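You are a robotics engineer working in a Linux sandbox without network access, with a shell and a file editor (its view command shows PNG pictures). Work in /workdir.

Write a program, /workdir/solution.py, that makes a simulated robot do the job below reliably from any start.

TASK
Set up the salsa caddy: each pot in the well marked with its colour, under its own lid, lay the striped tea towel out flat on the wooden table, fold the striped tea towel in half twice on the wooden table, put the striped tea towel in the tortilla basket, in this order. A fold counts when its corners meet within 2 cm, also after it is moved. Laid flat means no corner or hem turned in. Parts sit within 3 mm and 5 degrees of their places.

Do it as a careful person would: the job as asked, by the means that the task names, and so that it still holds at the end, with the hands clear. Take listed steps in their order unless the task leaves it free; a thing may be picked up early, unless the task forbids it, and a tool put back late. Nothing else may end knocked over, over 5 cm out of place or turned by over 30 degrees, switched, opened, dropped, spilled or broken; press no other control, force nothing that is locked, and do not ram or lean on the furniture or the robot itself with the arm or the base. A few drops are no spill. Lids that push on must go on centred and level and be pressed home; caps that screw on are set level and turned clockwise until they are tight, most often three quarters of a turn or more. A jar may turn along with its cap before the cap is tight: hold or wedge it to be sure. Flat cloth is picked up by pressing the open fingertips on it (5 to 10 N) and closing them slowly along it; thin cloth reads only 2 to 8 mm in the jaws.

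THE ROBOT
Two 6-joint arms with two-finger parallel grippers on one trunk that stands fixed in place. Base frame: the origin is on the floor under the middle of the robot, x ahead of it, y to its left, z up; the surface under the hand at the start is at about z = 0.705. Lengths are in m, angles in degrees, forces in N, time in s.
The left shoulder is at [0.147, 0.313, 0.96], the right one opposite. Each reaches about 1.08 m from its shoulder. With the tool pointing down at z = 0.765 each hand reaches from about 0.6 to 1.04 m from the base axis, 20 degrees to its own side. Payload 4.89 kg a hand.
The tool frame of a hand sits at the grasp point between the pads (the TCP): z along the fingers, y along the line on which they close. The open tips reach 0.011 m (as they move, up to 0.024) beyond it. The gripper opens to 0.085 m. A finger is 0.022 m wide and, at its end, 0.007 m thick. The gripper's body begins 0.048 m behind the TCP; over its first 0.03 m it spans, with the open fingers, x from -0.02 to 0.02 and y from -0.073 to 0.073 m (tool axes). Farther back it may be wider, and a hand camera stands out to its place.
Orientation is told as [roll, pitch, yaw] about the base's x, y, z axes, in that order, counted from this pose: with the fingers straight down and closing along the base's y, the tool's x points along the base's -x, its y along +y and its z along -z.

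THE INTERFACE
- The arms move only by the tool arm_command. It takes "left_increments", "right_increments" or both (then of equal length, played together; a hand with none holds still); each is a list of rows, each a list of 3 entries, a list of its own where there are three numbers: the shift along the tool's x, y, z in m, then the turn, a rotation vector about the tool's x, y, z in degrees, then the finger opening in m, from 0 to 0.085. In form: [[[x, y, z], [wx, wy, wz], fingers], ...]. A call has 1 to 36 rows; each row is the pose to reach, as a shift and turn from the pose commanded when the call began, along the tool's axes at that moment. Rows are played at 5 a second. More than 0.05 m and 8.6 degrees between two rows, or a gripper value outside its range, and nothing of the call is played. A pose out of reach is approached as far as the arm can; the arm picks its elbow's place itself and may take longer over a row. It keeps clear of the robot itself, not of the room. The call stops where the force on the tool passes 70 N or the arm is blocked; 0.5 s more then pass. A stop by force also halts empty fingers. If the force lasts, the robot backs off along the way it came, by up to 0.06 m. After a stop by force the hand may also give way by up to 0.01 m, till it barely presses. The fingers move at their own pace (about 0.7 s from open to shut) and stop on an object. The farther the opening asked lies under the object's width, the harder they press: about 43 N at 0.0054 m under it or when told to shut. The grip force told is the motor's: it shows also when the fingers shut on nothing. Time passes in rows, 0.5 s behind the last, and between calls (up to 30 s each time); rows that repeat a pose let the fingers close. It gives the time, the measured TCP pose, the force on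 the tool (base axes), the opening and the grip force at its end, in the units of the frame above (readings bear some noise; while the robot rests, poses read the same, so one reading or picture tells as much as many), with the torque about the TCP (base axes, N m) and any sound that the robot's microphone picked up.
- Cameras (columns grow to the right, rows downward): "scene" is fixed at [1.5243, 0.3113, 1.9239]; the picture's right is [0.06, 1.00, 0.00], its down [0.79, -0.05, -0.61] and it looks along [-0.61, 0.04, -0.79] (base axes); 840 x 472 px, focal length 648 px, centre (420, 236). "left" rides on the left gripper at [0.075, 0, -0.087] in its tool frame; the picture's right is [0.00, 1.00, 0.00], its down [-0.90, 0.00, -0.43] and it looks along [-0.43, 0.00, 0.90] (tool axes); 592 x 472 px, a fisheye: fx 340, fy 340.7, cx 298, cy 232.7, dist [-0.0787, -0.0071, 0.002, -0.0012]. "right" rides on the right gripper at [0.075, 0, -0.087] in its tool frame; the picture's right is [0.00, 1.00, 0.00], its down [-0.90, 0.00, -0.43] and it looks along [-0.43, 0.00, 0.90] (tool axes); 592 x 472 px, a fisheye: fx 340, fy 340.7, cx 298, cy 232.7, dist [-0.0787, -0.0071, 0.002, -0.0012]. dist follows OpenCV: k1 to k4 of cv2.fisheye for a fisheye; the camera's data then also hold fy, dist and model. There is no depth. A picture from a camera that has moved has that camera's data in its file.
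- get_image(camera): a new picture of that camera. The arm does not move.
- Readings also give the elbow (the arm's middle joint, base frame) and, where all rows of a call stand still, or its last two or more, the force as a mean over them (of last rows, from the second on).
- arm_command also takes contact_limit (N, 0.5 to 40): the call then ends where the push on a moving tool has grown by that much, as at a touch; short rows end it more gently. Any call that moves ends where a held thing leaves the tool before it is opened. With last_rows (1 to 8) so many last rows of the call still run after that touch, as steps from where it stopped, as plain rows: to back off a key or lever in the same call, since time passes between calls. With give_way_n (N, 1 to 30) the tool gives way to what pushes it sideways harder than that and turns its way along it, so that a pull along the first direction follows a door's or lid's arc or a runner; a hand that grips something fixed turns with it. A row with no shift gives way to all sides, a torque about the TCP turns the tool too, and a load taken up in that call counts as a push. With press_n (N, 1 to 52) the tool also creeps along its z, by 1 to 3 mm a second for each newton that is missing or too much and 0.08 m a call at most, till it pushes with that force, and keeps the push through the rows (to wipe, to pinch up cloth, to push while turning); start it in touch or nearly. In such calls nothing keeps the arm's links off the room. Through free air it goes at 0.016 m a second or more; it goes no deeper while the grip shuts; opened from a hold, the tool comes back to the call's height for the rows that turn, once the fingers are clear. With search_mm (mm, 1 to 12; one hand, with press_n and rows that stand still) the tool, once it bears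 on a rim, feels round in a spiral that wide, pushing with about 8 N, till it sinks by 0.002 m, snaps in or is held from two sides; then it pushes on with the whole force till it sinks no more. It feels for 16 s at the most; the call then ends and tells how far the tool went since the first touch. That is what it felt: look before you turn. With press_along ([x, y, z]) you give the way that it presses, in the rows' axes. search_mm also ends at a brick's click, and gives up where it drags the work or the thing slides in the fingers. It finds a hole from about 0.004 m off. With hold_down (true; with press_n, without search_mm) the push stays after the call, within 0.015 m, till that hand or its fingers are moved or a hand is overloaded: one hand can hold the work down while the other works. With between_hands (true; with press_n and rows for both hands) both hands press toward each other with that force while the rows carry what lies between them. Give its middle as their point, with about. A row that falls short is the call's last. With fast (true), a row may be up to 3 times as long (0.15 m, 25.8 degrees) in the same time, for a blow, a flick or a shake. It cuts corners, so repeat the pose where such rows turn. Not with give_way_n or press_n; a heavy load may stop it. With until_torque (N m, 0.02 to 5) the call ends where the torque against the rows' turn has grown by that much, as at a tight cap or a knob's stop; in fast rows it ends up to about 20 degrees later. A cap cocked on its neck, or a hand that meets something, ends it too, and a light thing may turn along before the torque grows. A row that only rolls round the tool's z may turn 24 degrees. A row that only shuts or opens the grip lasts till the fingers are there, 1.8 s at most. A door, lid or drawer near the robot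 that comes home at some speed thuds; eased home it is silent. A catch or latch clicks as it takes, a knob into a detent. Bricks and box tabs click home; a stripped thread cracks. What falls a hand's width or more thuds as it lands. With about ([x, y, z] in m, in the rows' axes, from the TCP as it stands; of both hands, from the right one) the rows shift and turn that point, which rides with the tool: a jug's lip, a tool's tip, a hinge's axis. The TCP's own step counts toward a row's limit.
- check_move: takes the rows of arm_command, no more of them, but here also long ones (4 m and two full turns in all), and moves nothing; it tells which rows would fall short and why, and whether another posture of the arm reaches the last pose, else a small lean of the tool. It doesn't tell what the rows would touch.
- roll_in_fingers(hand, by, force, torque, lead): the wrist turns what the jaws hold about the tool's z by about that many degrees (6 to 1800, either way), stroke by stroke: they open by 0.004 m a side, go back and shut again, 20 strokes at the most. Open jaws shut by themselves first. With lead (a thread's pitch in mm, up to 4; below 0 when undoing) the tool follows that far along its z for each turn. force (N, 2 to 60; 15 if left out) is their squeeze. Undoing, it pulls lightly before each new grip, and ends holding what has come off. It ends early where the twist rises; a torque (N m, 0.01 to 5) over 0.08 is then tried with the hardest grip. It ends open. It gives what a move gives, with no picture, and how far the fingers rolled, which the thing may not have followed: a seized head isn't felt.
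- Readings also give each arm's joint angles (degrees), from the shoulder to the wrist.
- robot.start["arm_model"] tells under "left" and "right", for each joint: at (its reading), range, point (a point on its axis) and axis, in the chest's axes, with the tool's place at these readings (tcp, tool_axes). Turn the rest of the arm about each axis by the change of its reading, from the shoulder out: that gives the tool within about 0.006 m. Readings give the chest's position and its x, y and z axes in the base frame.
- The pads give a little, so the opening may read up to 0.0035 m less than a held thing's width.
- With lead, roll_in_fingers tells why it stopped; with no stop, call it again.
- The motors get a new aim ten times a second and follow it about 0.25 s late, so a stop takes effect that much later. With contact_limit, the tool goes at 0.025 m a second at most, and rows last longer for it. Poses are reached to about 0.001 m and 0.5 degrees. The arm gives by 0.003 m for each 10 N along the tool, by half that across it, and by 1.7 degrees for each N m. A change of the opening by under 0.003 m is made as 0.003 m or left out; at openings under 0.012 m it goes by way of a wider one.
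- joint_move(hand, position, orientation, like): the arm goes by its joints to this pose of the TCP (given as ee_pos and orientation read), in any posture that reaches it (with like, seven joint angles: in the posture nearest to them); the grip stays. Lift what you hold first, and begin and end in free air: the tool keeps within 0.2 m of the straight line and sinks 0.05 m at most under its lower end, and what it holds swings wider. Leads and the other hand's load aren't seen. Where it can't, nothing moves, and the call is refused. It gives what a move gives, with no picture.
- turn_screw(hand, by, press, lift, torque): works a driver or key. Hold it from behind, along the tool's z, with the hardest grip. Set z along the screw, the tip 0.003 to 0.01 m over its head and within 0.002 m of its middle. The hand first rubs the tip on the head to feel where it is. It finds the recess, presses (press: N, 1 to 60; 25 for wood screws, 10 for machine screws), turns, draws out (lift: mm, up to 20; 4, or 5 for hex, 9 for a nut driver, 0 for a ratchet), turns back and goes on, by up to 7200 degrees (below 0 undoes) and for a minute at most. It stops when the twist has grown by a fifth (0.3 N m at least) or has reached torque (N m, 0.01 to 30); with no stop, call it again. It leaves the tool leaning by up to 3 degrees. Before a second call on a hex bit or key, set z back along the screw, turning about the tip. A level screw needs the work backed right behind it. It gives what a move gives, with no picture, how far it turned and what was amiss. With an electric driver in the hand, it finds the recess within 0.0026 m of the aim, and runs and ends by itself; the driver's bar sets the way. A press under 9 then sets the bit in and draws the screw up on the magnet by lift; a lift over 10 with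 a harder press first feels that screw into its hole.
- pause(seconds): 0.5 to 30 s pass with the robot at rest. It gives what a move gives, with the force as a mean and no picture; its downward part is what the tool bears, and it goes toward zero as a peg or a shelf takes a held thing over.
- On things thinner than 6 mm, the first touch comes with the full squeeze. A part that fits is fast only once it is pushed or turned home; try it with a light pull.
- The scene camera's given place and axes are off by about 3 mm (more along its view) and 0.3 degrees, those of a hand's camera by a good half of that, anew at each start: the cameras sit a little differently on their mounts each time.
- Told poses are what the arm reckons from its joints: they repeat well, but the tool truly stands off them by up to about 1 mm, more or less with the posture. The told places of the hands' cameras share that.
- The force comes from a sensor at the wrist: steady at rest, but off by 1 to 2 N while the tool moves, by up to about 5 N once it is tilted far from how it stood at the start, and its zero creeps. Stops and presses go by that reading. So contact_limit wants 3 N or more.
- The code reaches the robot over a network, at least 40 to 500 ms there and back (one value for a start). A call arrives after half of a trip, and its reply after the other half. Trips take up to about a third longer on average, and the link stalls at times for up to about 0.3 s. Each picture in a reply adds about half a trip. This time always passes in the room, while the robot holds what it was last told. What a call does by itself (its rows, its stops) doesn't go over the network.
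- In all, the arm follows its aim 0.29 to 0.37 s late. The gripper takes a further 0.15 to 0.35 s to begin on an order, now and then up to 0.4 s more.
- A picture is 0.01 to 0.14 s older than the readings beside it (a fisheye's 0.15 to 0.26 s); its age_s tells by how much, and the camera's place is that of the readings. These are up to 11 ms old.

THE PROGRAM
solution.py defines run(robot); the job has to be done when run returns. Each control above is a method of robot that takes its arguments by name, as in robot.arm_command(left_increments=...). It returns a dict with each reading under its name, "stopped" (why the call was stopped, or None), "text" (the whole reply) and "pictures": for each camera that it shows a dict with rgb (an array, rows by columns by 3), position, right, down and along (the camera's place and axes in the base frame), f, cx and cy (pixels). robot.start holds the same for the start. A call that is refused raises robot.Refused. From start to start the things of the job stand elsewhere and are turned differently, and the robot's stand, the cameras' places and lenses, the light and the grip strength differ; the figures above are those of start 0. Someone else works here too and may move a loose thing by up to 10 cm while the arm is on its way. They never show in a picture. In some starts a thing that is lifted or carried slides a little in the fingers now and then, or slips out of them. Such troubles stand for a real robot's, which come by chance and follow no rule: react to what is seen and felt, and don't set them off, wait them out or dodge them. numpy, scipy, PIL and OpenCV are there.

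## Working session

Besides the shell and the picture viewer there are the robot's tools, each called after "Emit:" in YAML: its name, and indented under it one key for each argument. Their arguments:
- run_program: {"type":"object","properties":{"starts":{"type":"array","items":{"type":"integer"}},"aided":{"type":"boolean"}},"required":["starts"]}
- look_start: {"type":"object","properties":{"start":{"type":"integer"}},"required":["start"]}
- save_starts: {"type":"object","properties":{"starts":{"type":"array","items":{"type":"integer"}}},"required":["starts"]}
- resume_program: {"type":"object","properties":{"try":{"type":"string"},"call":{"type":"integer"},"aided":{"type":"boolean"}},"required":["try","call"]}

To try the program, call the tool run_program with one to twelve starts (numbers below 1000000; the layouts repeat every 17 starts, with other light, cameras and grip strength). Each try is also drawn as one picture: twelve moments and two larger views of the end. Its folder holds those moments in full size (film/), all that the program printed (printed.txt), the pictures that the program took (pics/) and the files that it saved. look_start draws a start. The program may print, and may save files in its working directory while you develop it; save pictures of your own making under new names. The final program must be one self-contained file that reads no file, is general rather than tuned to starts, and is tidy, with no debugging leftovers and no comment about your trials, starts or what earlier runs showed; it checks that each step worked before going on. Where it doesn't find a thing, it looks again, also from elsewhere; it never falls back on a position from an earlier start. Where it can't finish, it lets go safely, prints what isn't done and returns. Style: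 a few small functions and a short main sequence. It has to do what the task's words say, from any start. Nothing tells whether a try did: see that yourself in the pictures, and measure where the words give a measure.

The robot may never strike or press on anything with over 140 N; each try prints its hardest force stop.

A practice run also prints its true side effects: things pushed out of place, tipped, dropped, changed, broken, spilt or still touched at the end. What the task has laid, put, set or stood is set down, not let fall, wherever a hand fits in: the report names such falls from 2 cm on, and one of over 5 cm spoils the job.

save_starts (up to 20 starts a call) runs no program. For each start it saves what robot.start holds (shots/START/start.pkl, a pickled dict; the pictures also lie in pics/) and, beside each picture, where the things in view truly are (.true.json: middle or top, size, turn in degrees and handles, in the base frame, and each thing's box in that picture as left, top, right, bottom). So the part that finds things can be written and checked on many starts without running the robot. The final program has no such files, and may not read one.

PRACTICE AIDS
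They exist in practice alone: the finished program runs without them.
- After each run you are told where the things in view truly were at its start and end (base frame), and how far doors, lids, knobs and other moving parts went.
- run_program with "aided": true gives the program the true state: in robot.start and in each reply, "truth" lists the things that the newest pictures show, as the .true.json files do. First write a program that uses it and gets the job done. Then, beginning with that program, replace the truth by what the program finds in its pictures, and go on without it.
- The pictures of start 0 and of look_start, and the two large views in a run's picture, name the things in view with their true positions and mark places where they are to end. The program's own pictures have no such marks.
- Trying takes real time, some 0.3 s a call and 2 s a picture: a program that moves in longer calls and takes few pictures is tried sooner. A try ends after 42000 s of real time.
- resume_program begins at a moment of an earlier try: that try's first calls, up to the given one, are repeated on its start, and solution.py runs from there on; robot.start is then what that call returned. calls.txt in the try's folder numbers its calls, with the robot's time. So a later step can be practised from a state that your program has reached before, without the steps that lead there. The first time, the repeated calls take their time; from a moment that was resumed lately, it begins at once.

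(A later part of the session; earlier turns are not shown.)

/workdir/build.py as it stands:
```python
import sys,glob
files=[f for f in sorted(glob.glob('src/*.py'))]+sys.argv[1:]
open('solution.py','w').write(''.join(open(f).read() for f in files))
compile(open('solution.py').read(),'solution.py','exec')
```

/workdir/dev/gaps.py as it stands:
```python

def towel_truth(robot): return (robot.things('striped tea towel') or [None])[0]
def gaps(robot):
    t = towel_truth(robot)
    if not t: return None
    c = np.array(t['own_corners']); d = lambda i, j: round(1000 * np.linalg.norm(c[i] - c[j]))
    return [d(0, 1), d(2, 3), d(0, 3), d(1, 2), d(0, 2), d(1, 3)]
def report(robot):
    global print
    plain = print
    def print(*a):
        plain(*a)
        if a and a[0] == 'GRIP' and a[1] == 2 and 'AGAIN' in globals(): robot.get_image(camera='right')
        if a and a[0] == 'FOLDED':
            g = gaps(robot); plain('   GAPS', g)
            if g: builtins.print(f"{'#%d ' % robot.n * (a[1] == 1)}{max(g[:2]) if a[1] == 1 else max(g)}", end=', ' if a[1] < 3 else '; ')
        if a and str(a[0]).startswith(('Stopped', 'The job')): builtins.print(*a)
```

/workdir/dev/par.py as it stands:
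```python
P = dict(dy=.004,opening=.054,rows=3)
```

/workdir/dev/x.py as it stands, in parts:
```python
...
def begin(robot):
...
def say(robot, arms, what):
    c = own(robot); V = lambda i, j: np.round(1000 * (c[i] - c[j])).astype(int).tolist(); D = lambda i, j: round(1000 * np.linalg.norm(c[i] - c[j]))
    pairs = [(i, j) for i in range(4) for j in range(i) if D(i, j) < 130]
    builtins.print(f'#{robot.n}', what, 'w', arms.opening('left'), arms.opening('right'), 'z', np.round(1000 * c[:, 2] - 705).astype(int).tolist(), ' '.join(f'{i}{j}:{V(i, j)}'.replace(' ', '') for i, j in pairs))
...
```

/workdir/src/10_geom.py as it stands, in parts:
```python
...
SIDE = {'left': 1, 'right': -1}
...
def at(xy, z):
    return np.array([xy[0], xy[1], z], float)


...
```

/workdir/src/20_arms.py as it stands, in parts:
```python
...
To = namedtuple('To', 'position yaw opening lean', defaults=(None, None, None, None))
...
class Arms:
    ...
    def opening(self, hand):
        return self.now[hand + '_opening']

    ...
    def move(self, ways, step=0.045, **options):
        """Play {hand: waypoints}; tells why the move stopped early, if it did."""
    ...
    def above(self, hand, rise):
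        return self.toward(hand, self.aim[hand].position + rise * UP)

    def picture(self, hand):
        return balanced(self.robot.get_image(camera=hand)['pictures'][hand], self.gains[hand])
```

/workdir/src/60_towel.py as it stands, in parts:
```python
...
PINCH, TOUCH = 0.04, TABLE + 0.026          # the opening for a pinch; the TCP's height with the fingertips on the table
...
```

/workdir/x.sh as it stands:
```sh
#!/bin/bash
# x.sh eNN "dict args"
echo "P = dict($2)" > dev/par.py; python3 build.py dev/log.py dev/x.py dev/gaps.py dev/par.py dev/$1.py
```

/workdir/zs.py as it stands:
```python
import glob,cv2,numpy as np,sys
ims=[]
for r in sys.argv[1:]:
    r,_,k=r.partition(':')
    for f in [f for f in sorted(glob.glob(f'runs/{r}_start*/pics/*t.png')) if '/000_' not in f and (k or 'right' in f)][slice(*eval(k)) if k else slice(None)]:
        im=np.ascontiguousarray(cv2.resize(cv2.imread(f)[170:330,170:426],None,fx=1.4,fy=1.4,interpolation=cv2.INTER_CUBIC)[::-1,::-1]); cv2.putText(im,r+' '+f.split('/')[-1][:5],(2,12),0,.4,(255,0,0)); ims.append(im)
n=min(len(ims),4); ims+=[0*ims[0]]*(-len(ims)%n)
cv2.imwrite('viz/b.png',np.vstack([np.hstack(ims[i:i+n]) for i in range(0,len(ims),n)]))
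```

Emit:
resume_program:
  try: "036_start39"
  call: 74
  aided: true

```text
start 39: the program ran to its end; ended at 168 s after 8 calls; force stops 0; side effects: taco towel is still touched; picture: runs/061_start39/film.png
truly, at the start (base frame, m): salsa pot middle [0.668, 0.537, 0.738], turned 88.0 degrees; salsa lid middle [0.574, 0.394, 0.726], turned -50.0 degrees; salsa pot middle [0.686, 0.415, 0.738], turned -78.0 degrees; salsa lid middle [0.568, 0.658, 0.726], turned 167.0 degrees; salsa pot middle [0.668, 0.665, 0.736], turned 127.0 degrees; salsa lid middle [0.57, 0.539, 0.728], turned -133.0 degrees; striped tea towel middle [0.519, 0.18, 0.73], its own corners [[0.504, 0.141, 0.706], [0.494, 0.3, 0.706], [0.535, 0.242, 0.706], [0.531, 0.019, 0.706]], 22% lying open; wooden table top [0.686, -0.136, 0.705], turned 0.0 degrees; tortilla basket top [0.79, 0.19, 0.709], turned -87.0 degrees; salsa caddy middle [0.467, 0.52, 0.717], turned -90.0 degrees; salsa pot board middle [0.635, 0.531, 0.709], turned -87.0 degrees; coffee mill crank middle [0.69, -0.337, 0.903], turned to 0.0 degrees (shut 0.0, open 360.0); tortilla basket middle [0.79, 0.19, 0.725], turned -87.0 degrees
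truly, at the end (base frame, m): salsa pot middle [0.668, 0.537, 0.738], turned 88.0 degrees; salsa lid middle [0.574, 0.394, 0.726], turned -50.0 degrees; salsa pot middle [0.686, 0.415, 0.738], turned -78.0 degrees; salsa lid middle [0.568, 0.658, 0.726], turned 167.0 degrees; salsa pot middle [0.668, 0.665, 0.736], turned 127.0 degrees; salsa lid middle [0.57, 0.539, 0.728], turned -133.0 degrees; striped tea towel middle [0.487, 0.119, 0.716], its own corners [[0.387, -0.015, 0.706], [0.385, -0.009, 0.708], [0.381, 0.247, 0.708], [0.385, 0.245, 0.706]], 42% lying open; wooden table top [0.686, -0.136, 0.705], turned 0.0 degrees; tortilla basket top [0.824, 0.185, 0.709], turned -90.0 degrees; tortilla basket middle [0.824, 0.185, 0.725], turned -90.0 degrees; coffee pad middle [0.8, -0.175, 0.723], turned 0.0 degrees; coffee pad middle [0.8, -0.175, 0.711], turned 0.0 degrees; coffee mill drawer middle [0.668, -0.27, 0.737], slid to 0.0 (shut 0.0, open 0.075); salsa caddy middle [0.467, 0.52, 0.717], turned -90.0 degrees; coffee mill middle [0.69, -0.27, 0.788], turned -90.0 degrees; teal gym shorts middle [0.47, -0.283, 0.74], its own corners (two of the hem, then the upper outer ends) [[0.519, -0.294, 0.706], [0.514, -0.177, 0.706], [0.403, -0.164, 0.71], [0.38, -0.312, 0.707]], the middle of its top edge [0.449, -0.206, 0.706], 18% lying open
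truly, parts that move: coffee mill crank turns from 0 (shut) to 360 (open) degrees: 0 at the start, 0 to 0 on the way, 0 at the end; coffee mill drawer slides from 0 (shut) to 75 (open) mm: 0 at the start, 0 to 0 on the way, 0 at the end
#5 {'dy': 0.0065, 'opening': 0.06, 'rows': 4} gathered w 0.0067 0.0102 z [1, 3, 3, 1] 10:[-2,6,2] 32:[3,-3,-2]
#7 up w 0.0032 0.0102 z [1, 3, 3, 1] 10:[-2,6,2] 32:[4,-2,-2]
```

```bash
cd /workdir; ./x.sh e46 "dy=.004,opening=.054,rows=3"
```

```text
(no output)
```

Emit:
resume_program:
  try: "036_start39"
  call: 74
  aided: true

```text
start 39: the program ran to its end; ended at 166 s after 8 calls; force stops 0; side effects: taco towel is still touched; picture: runs/062_start39/film.png
truly, at the start (base frame, m): salsa pot middle [0.668, 0.537, 0.738], turned 88.0 degrees; salsa lid middle [0.574, 0.394, 0.726], turned -50.0 degrees; salsa pot middle [0.686, 0.415, 0.738], turned -78.0 degrees; salsa lid middle [0.568, 0.658, 0.726], turned 167.0 degrees; salsa pot middle [0.668, 0.665, 0.736], turned 127.0 degrees; salsa lid middle [0.57, 0.539, 0.728], turned -133.0 degrees; striped tea towel middle [0.519, 0.18, 0.73], its own corners [[0.504, 0.141, 0.706], [0.494, 0.3, 0.706], [0.535, 0.242, 0.706], [0.531, 0.019, 0.706]], 22% lying open; wooden table top [0.686, -0.136, 0.705], turned 0.0 degrees; tortilla basket top [0.79, 0.19, 0.709], turned -87.0 degrees; salsa caddy middle [0.467, 0.52, 0.717], turned -90.0 degrees; salsa pot board middle [0.635, 0.531, 0.709], turned -87.0 degrees; coffee mill crank middle [0.69, -0.337, 0.903], turned to 0.0 degrees (shut 0.0, open 360.0); tortilla basket middle [0.79, 0.19, 0.725], turned -87.0 degrees
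truly, at the end (base frame, m): salsa pot middle [0.668, 0.537, 0.738], turned 88.0 degrees; salsa lid middle [0.574, 0.394, 0.726], turned -50.0 degrees; salsa pot middle [0.686, 0.415, 0.738], turned -78.0 degrees; salsa lid middle [0.568, 0.658, 0.726], turned 167.0 degrees; salsa pot middle [0.668, 0.665, 0.736], turned 127.0 degrees; salsa lid middle [0.57, 0.539, 0.728], turned -133.0 degrees; striped tea towel middle [0.488, 0.121, 0.716], its own corners [[0.387, -0.013, 0.706], [0.386, -0.009, 0.708], [0.387, 0.256, 0.708], [0.39, 0.255, 0.706]], 43% lying open; wooden table top [0.686, -0.136, 0.705], turned 0.0 degrees; tortilla basket top [0.824, 0.185, 0.709], turned -90.0 degrees; tortilla basket middle [0.824, 0.185, 0.725], turned -90.0 degrees; coffee pad middle [0.8, -0.175, 0.723], turned 0.0 degrees; coffee pad middle [0.8, -0.175, 0.711], turned 0.0 degrees; coffee mill drawer middle [0.668, -0.27, 0.737], slid to 0.0 (shut 0.0, open 0.075); coffee mill middle [0.69, -0.27, 0.788], turned -90.0 degrees; salsa caddy middle [0.467, 0.52, 0.717], turned -90.0 degrees; teal gym shorts middle [0.47, -0.283, 0.74], its own corners (two of the hem, then the upper outer ends) [[0.519, -0.294, 0.706], [0.514, -0.177, 0.706], [0.403, -0.164, 0.71], [0.38, -0.312, 0.707]], the middle of its top edge [0.449, -0.206, 0.706], 18% lying open
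truly, parts that move: coffee mill crank turns from 0 (shut) to 360 (open) degrees: 0 at the start, 0 to 0 on the way, 0 at the end; coffee mill drawer slides from 0 (shut) to 75 (open) mm: 0 at the start, 0 to 0 on the way, 0 at the end
#5 {'dy': 0.004, 'opening': 0.054, 'rows': 3} gathered w 0.0032 0.0029 z [1, 3, 3, 1] 10:[-2,4,2] 32:[3,-3,-2]
#7 up w 0.0032 0.0029 z [1, 3, 3, 1] 10:[-1,4,2] 32:[3,-1,-2]
```

```bash
cd /workdir; python3 zs.py 061 062
```

```text
(no output)
```

View /workdir/viz/b.png

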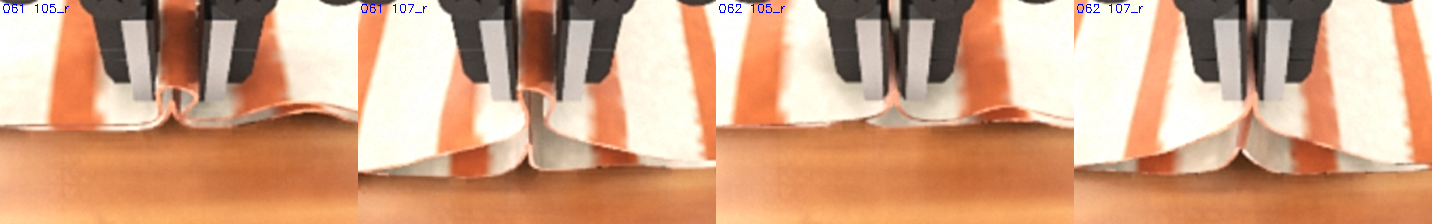

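```bash
cd /workdir; cat > dev/e47.py <<'E'
def run(robot):
    robot, arms, t = begin(robot)
    hem, spine = np.array([0.384 + P.get('inset', .014), 0.1205 + P['dy']]), np.array([0.588, 0.120 + P.get('sdy', 0)])
    S = {'right': To(at(hem, 0), -1, P.get('opening', .05), np.zeros(3)), 'left': To(at(spine, 0), -1, P.get('far', .05), np.array([0, 12., 0]))}
    force = P.get('force', 8)
    arms.move({h: [s._replace(position=at(s.position, TOUCH + r)) for r in (0.1, 0.03)] for h, s in S.items()})
    def gather(hands):
        B = lambda f, **k: arms.move({h: f(h) for h in hands}, **k)
        B(lambda h: [To(at(S[h].position, TOUCH - 0.012), lean=S[h].lean)], step=0.005, contact_limit=4)
        B(lambda h: [To(), To()], press_n=force)
        B(lambda h: [To(opening=o) for o in np.linspace(S[h].opening, P.get('until', .012), P.get('rows', 3) + 1)[1:]], press_n=force)
        B(lambda h: [arms.above(h, P.get('ease', 0.003))._replace(opening=0)])
    up = lambda rise: arms.move({h: [To(at(s.position, TOUCH + rise), lean=s.lean)] for h, s in S.items()}, step=0.015)
    R = lambda *w, **k: arms.move({'right': list(w)}, **k)
    gather(SIDE)
    for attempt in range(3):
        up(P.get('lift', .025)); say(robot, arms, f'{P * (attempt == 0) if 0 else attempt} up'); arms.picture('right')
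        if 0.004 < arms.opening('right') < 0.0075 or attempt == 2: break
        up(0.01)
        S['right'] = S['right']._replace(opening=P.get('again', .05), position=S['right'].position + (0, P.get('shift', 0), 0))
        R(To(opening=S['right'].opening)); arms.picture('right')
        gather(['right'])
    up(0.19); say(robot, arms, 'hang')
E
./x.sh e47 "dy=.004,opening=.052,again=.04"
```

```text
(no output)
```

Emit:
resume_program:
  try: "036_start39"
  call: 74
  aided: true

```text
start 39: the program ran to its end; ended at 192 s after 26 calls; force stops 0; side effects: taco towel is still touched; picture: runs/063_start39/film.png
truly, at the start (base frame, m): salsa pot middle [0.668, 0.537, 0.738], turned 88.0 degrees; salsa lid middle [0.574, 0.394, 0.726], turned -50.0 degrees; salsa pot middle [0.686, 0.415, 0.738], turned -78.0 degrees; salsa lid middle [0.568, 0.658, 0.726], turned 167.0 degrees; salsa pot middle [0.668, 0.665, 0.736], turned 127.0 degrees; salsa lid middle [0.57, 0.539, 0.728], turned -133.0 degrees; striped tea towel middle [0.519, 0.18, 0.73], its own corners [[0.504, 0.141, 0.706], [0.494, 0.3, 0.706], [0.535, 0.242, 0.706], [0.531, 0.019, 0.706]], 22% lying open; wooden table top [0.686, -0.136, 0.705], turned 0.0 degrees; tortilla basket top [0.79, 0.19, 0.709], turned -87.0 degrees; salsa caddy middle [0.467, 0.52, 0.717], turned -90.0 degrees; salsa pot board middle [0.635, 0.531, 0.709], turned -87.0 degrees; coffee mill crank middle [0.69, -0.337, 0.903], turned to 0.0 degrees (shut 0.0, open 360.0); tortilla basket middle [0.79, 0.19, 0.725], turned -87.0 degrees
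truly, at the end (base frame, m): salsa pot middle [0.668, 0.537, 0.738], turned 88.0 degrees; salsa lid middle [0.574, 0.394, 0.726], turned -50.0 degrees; salsa pot middle [0.686, 0.415, 0.738], turned -78.0 degrees; salsa lid middle [0.568, 0.658, 0.726], turned 167.0 degrees; salsa pot middle [0.668, 0.665, 0.736], turned 127.0 degrees; salsa lid middle [0.57, 0.539, 0.728], turned -133.0 degrees; striped tea towel middle [0.481, 0.124, 0.832], its own corners [[0.383, 0.128, 0.751], [0.368, 0.126, 0.785], [0.372, 0.136, 0.772], [0.383, 0.133, 0.754]], 6% lying open; wooden table top [0.686, -0.136, 0.705], turned 0.0 degrees; tortilla basket top [0.824, 0.185, 0.709], turned -90.0 degrees; tortilla basket middle [0.824, 0.185, 0.725], turned -90.0 degrees; coffee pad middle [0.8, -0.175, 0.723], turned 0.0 degrees; coffee pad middle [0.8, -0.175, 0.711], turned 0.0 degrees; coffee mill middle [0.69, -0.27, 0.788], turned -90.0 degrees; coffee mill drawer middle [0.668, -0.27, 0.737], slid to 0.0 (shut 0.0, open 0.075); salsa caddy middle [0.467, 0.52, 0.717], turned -90.0 degrees
truly, parts that move: coffee mill crank turns from 0 (shut) to 360 (open) degrees: 0 at the start, 0 to 0 on the way, 0 at the end; coffee mill drawer slides from 0 (shut) to 75 (open) mm: 0 at the start, 0 to 0 on the way, 0 at the end
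#6 0 up w 0.0035 0.0029 z [1, 3, 4, 1] 10:[-2,6,2] 32:[5,3,-3]
#15 1 up w 0.0035 0.0109 z [1, 3, 4, 1] 10:[-4,11,2] 32:[4,1,-3]
#24 2 up w 0.0035 0.0035 z [1, 3, 4, 2] 10:[-8,25,2] 32:[11,14,-2]
#26 hang w 0.0035 0.0035 z [46, 80, 67, 49] 10:[-15,-2,34] 20:[-11,9,21] 21:[4,11,-13] 30:[0,3,3] 31:[15,5,-31] 32:[11,-6,-18]
```

```bash
cd /workdir; python3 zs.py 063
```

```text
(no output)
```

View /workdir/viz/b.png

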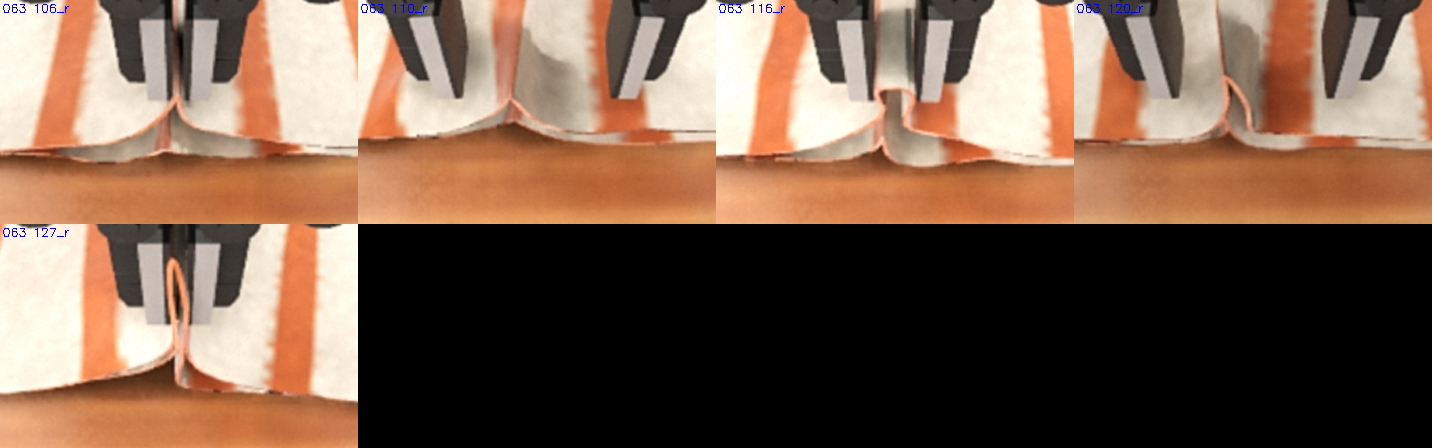

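```bash
cd /workdir; ./x.sh e46 "dy=.004,opening=.052,force=16,until=.005,rows=4,ease=.005,hang=1"
```

```text
(no output)
```

Emit:
resume_program:
  try: "036_start39"
  call: 74
  aided: true

```text
start 39: the program ran to its end; ended at 169 s after 9 calls; force stops 0; side effects: taco towel is still touched; picture: runs/064_start39/film.png
truly, at the start (base frame, m): salsa pot middle [0.668, 0.537, 0.738], turned 88.0 degrees; salsa lid middle [0.574, 0.394, 0.726], turned -50.0 degrees; salsa pot middle [0.686, 0.415, 0.738], turned -78.0 degrees; salsa lid middle [0.568, 0.658, 0.726], turned 167.0 degrees; salsa pot middle [0.668, 0.665, 0.736], turned 127.0 degrees; salsa lid middle [0.57, 0.539, 0.728], turned -133.0 degrees; striped tea towel middle [0.519, 0.18, 0.73], its own corners [[0.504, 0.141, 0.706], [0.494, 0.3, 0.706], [0.535, 0.242, 0.706], [0.531, 0.019, 0.706]], 22% lying open; wooden table top [0.686, -0.136, 0.705], turned 0.0 degrees; tortilla basket top [0.79, 0.19, 0.709], turned -87.0 degrees; salsa caddy middle [0.467, 0.52, 0.717], turned -90.0 degrees; salsa pot board middle [0.635, 0.531, 0.709], turned -87.0 degrees; coffee mill crank middle [0.69, -0.337, 0.903], turned to 0.0 degrees (shut 0.0, open 360.0); tortilla basket middle [0.79, 0.19, 0.725], turned -87.0 degrees
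truly, at the end (base frame, m): salsa pot middle [0.668, 0.537, 0.738], turned 88.0 degrees; salsa lid middle [0.574, 0.394, 0.726], turned -50.0 degrees; salsa pot middle [0.686, 0.415, 0.738], turned -78.0 degrees; salsa lid middle [0.568, 0.658, 0.726], turned 167.0 degrees; salsa pot middle [0.668, 0.665, 0.736], turned 127.0 degrees; salsa lid middle [0.57, 0.539, 0.728], turned -133.0 degrees; striped tea towel middle [0.508, 0.123, 0.812], its own corners [[0.467, 0.092, 0.706], [0.389, 0.114, 0.756], [0.381, 0.114, 0.766], [0.491, 0.187, 0.706]], 11% lying open; wooden table top [0.686, -0.136, 0.705], turned 0.0 degrees; tortilla basket top [0.824, 0.185, 0.709], turned -90.0 degrees; tortilla basket middle [0.824, 0.185, 0.725], turned -90.0 degrees; coffee pad middle [0.8, -0.175, 0.723], turned 0.0 degrees; coffee pad middle [0.8, -0.175, 0.711], turned 0.0 degrees; coffee mill middle [0.69, -0.27, 0.788], turned -90.0 degrees; coffee mill drawer middle [0.668, -0.27, 0.737], slid to 0.0 (shut 0.0, open 0.075); salsa caddy middle [0.467, 0.52, 0.717], turned -90.0 degrees
truly, parts that move: coffee mill crank turns from 0 (shut) to 360 (open) degrees: 0 at the start, 0 to 0 on the way, 0 at the end; coffee mill drawer slides from 0 (shut) to 75 (open) mm: 0 at the start, 0 to 0 on the way, 0 at the end
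#5 {'dy': 0.004, 'opening': 0.052, 'force': 16, 'until': 0.005, 'rows': 4, 'ease': 0.005, 'hang': 1} gathered w 0.0048 0.0038 z [1, 3, 4, 1] 10:[-1,5,2] 32:[8,8,-3]
#7 up w 0.0032 0.0026 z [1, 3, 4, 2] 10:[-2,6,2] 32:[15,17,-2]
#9 hang w 0.0032 0.0026 z [1, 52, 61, 1] 10:[-78,17,51] 20:[-85,17,60] 21:[-7,0,9] 30:[24,95,0]
```

```bash
cd /workdir; python3 zs.py 064; grep -v TOWEL runs/064_start39/log.txt | cut -c1-130
```

```text
#1 t=155/6 l [0.5884,0.1206,0.7715] o=[0.1,12.1,-0.8] F=[0.4,0.6,-0.1] w=0.0496 g=0.1  
#1 t=155/6 r [0.3977,0.124,0.7714] o=[0.1,-0.1,-1.1] F=[0.5,0.1,0.3] w=0.0515 g=0.2  
#2 t=158/14 l [0.5886,0.1206,0.7292] o=[0.0,12.1,-0.8] F=[0.8,0.5,1.3] w=0.0496 g=0.9 {'contact_limit': 4} stopped in row 11 (righ
#2 t=158/14 r [0.3981,0.1241,0.7286] o=[0.1,-0.1,-1.1] F=[0.8,-0.4,2.2] w=0.0515 g=0.6 {'contact_limit': 4} stopped in row 11 (rig
#3 t=159/20 l [0.5884,0.1208,0.7287] o=[-0.1,11.6,-0.8] F=[-1.1,0.2,15.6] w=0.0506 g=1.7 {'press_n': 16} 
#3 t=159/20 r [0.3981,0.1249,0.7277] o=[0.0,-0.2,-1.1] F=[-1.6,-2.2,15.2] w=0.0528 g=3.8 {'press_n': 16} 
#4 t=163/47 l [0.5892,0.1203,0.7317] o=[0.0,11.2,-0.6] F=[-0.1,1.0,14.4] w=0.0048 g=4.3 {'press_n': 16} 
#4 t=163/47 r [0.3986,0.1259,0.7316] o=[0.4,-0.4,-1.1] F=[1.0,2.7,15.3] w=0.0048 g=7.0 {'press_n': 16} 
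#5 t=164/55 l [0.5889,0.1205,0.7319] o=[0.0,11.5,-0.7] F=[0.4,-0.8,4.2] w=0.0048 g=3.9  
#5 t=164/55 r [0.3986,0.1255,0.7319] o=[0.1,-0.3,-1.1] F=[0.9,1.0,4.5] w=0.0038 g=4.6  
#6 PIC right
#7 t=166/71 l [0.5878,0.12,0.7683] o=[0.1,12.5,-0.7] F=[0.0,0.6,-0.8] w=0.0032 g=33.7  
#7 t=166/71 r [0.3974,0.1225,0.7683] o=[-0.3,0.6,-1.1] F=[0.6,-0.4,-0.3] w=0.0026 g=33.7  
#8 PIC right
#9 t=169/86 l [0.5885,0.1214,0.9208] o=[-0.4,12.2,-0.8] F=[0.2,-0.1,-0.8] w=0.0032 g=33.5  
#9 t=169/86 r [0.3975,0.1252,0.9209] o=[0.0,0.1,-1.1] F=[1.0,-0.3,-0.8] w=0.0026 g=33.9  
```

View /workdir/viz/b.png

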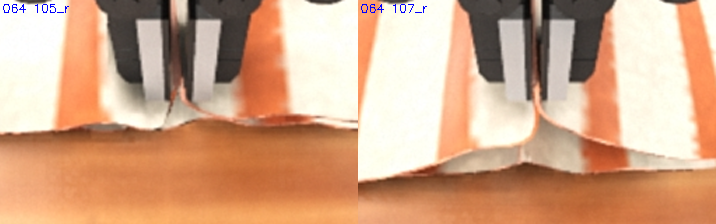

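```bash
cd /workdir; sed -i "s/B(lambda h: \[arms.above(h, P.get('ease', 0.003))._replace(opening=0)\])/P.get('see') and arms.picture('right'); B(lambda h: [arms.above(h, P.get('ease', 0.003))] * P.get('wait', 0) + [arms.above(h, P.get('ease', 0.003))._replace(opening=0)])/" dev/e46.py; ./x.sh e46 "dy=.004,opening=.052,force=6,until=.022,rows=3,ease=.005,wait=2,hang=1,see=1"
```

```text
(no output)
```

Emit:
resume_program:
  try: "036_start39"
  call: 74
  aided: true

```text
start 39: the program ran to its end; ended at 172 s after 10 calls; force stops 0; side effects: taco towel is still touched; picture: runs/065_start39/film.png
truly, at the start (base frame, m): salsa pot middle [0.668, 0.537, 0.738], turned 88.0 degrees; salsa lid middle [0.574, 0.394, 0.726], turned -50.0 degrees; salsa pot middle [0.686, 0.415, 0.738], turned -78.0 degrees; salsa lid middle [0.568, 0.658, 0.726], turned 167.0 degrees; salsa pot middle [0.668, 0.665, 0.736], turned 127.0 degrees; salsa lid middle [0.57, 0.539, 0.728], turned -133.0 degrees; striped tea towel middle [0.519, 0.18, 0.73], its own corners [[0.504, 0.141, 0.706], [0.494, 0.3, 0.706], [0.535, 0.242, 0.706], [0.531, 0.019, 0.706]], 22% lying open; wooden table top [0.686, -0.136, 0.705], turned 0.0 degrees; tortilla basket top [0.79, 0.19, 0.709], turned -87.0 degrees; salsa caddy middle [0.467, 0.52, 0.717], turned -90.0 degrees; salsa pot board middle [0.635, 0.531, 0.709], turned -87.0 degrees; coffee mill crank middle [0.69, -0.337, 0.903], turned to 0.0 degrees (shut 0.0, open 360.0); tortilla basket middle [0.79, 0.19, 0.725], turned -87.0 degrees
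truly, at the end (base frame, m): salsa pot middle [0.668, 0.537, 0.738], turned 88.0 degrees; salsa lid middle [0.574, 0.394, 0.726], turned -50.0 degrees; salsa pot middle [0.686, 0.415, 0.738], turned -78.0 degrees; salsa lid middle [0.568, 0.658, 0.726], turned 167.0 degrees; salsa pot middle [0.668, 0.665, 0.736], turned 127.0 degrees; salsa lid middle [0.57, 0.539, 0.728], turned -133.0 degrees; striped tea towel middle [0.511, 0.124, 0.81], its own corners [[0.465, 0.088, 0.706], [0.389, 0.112, 0.754], [0.388, 0.136, 0.752], [0.502, 0.19, 0.706]], 11% lying open; wooden table top [0.686, -0.136, 0.705], turned 0.0 degrees; tortilla basket top [0.824, 0.185, 0.709], turned -90.0 degrees; tortilla basket middle [0.824, 0.185, 0.725], turned -90.0 degrees; coffee pad middle [0.8, -0.175, 0.723], turned 0.0 degrees; coffee pad middle [0.8, -0.175, 0.711], turned 0.0 degrees; coffee mill middle [0.69, -0.27, 0.788], turned -90.0 degrees; coffee mill drawer middle [0.668, -0.27, 0.737], slid to 0.0 (shut 0.0, open 0.075); salsa caddy middle [0.467, 0.52, 0.717], turned -90.0 degrees
truly, parts that move: coffee mill crank turns from 0 (shut) to 360 (open) degrees: 0 at the start, 0 to 0 on the way, 0 at the end; coffee mill drawer slides from 0 (shut) to 75 (open) mm: 0 at the start, 0 to 0 on the way, 0 at the end
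#6 {'dy': 0.004, 'opening': 0.052, 'force': 6, 'until': 0.022, 'rows': 3, 'ease': 0.005, 'wait': 2, 'hang': 1, 'see': 1} gathered w 0.0035 0.0029 z [1, 3, 4, 1] 10:[-3,9,2] 32:[6,4,-3]
#8 up w 0.0035 0.0029 z [1, 3, 3, 1] 10:[-5,12,2] 32:[6,5,-2]
#10 hang w 0.0035 0.0029 z [1, 50, 47, 1] 10:[-76,20,49] 20:[-75,39,46] 21:[1,19,-3] 30:[37,103,0]
```

```bash
cd /workdir; sed -i 's/\[170:330,170:426\],None,fx=1.4,fy=1.4/[190:310,216:376],None,fx=2.2,fy=2.2/' zs.py; python3 zs.py 065
```

```text
(no output)
```

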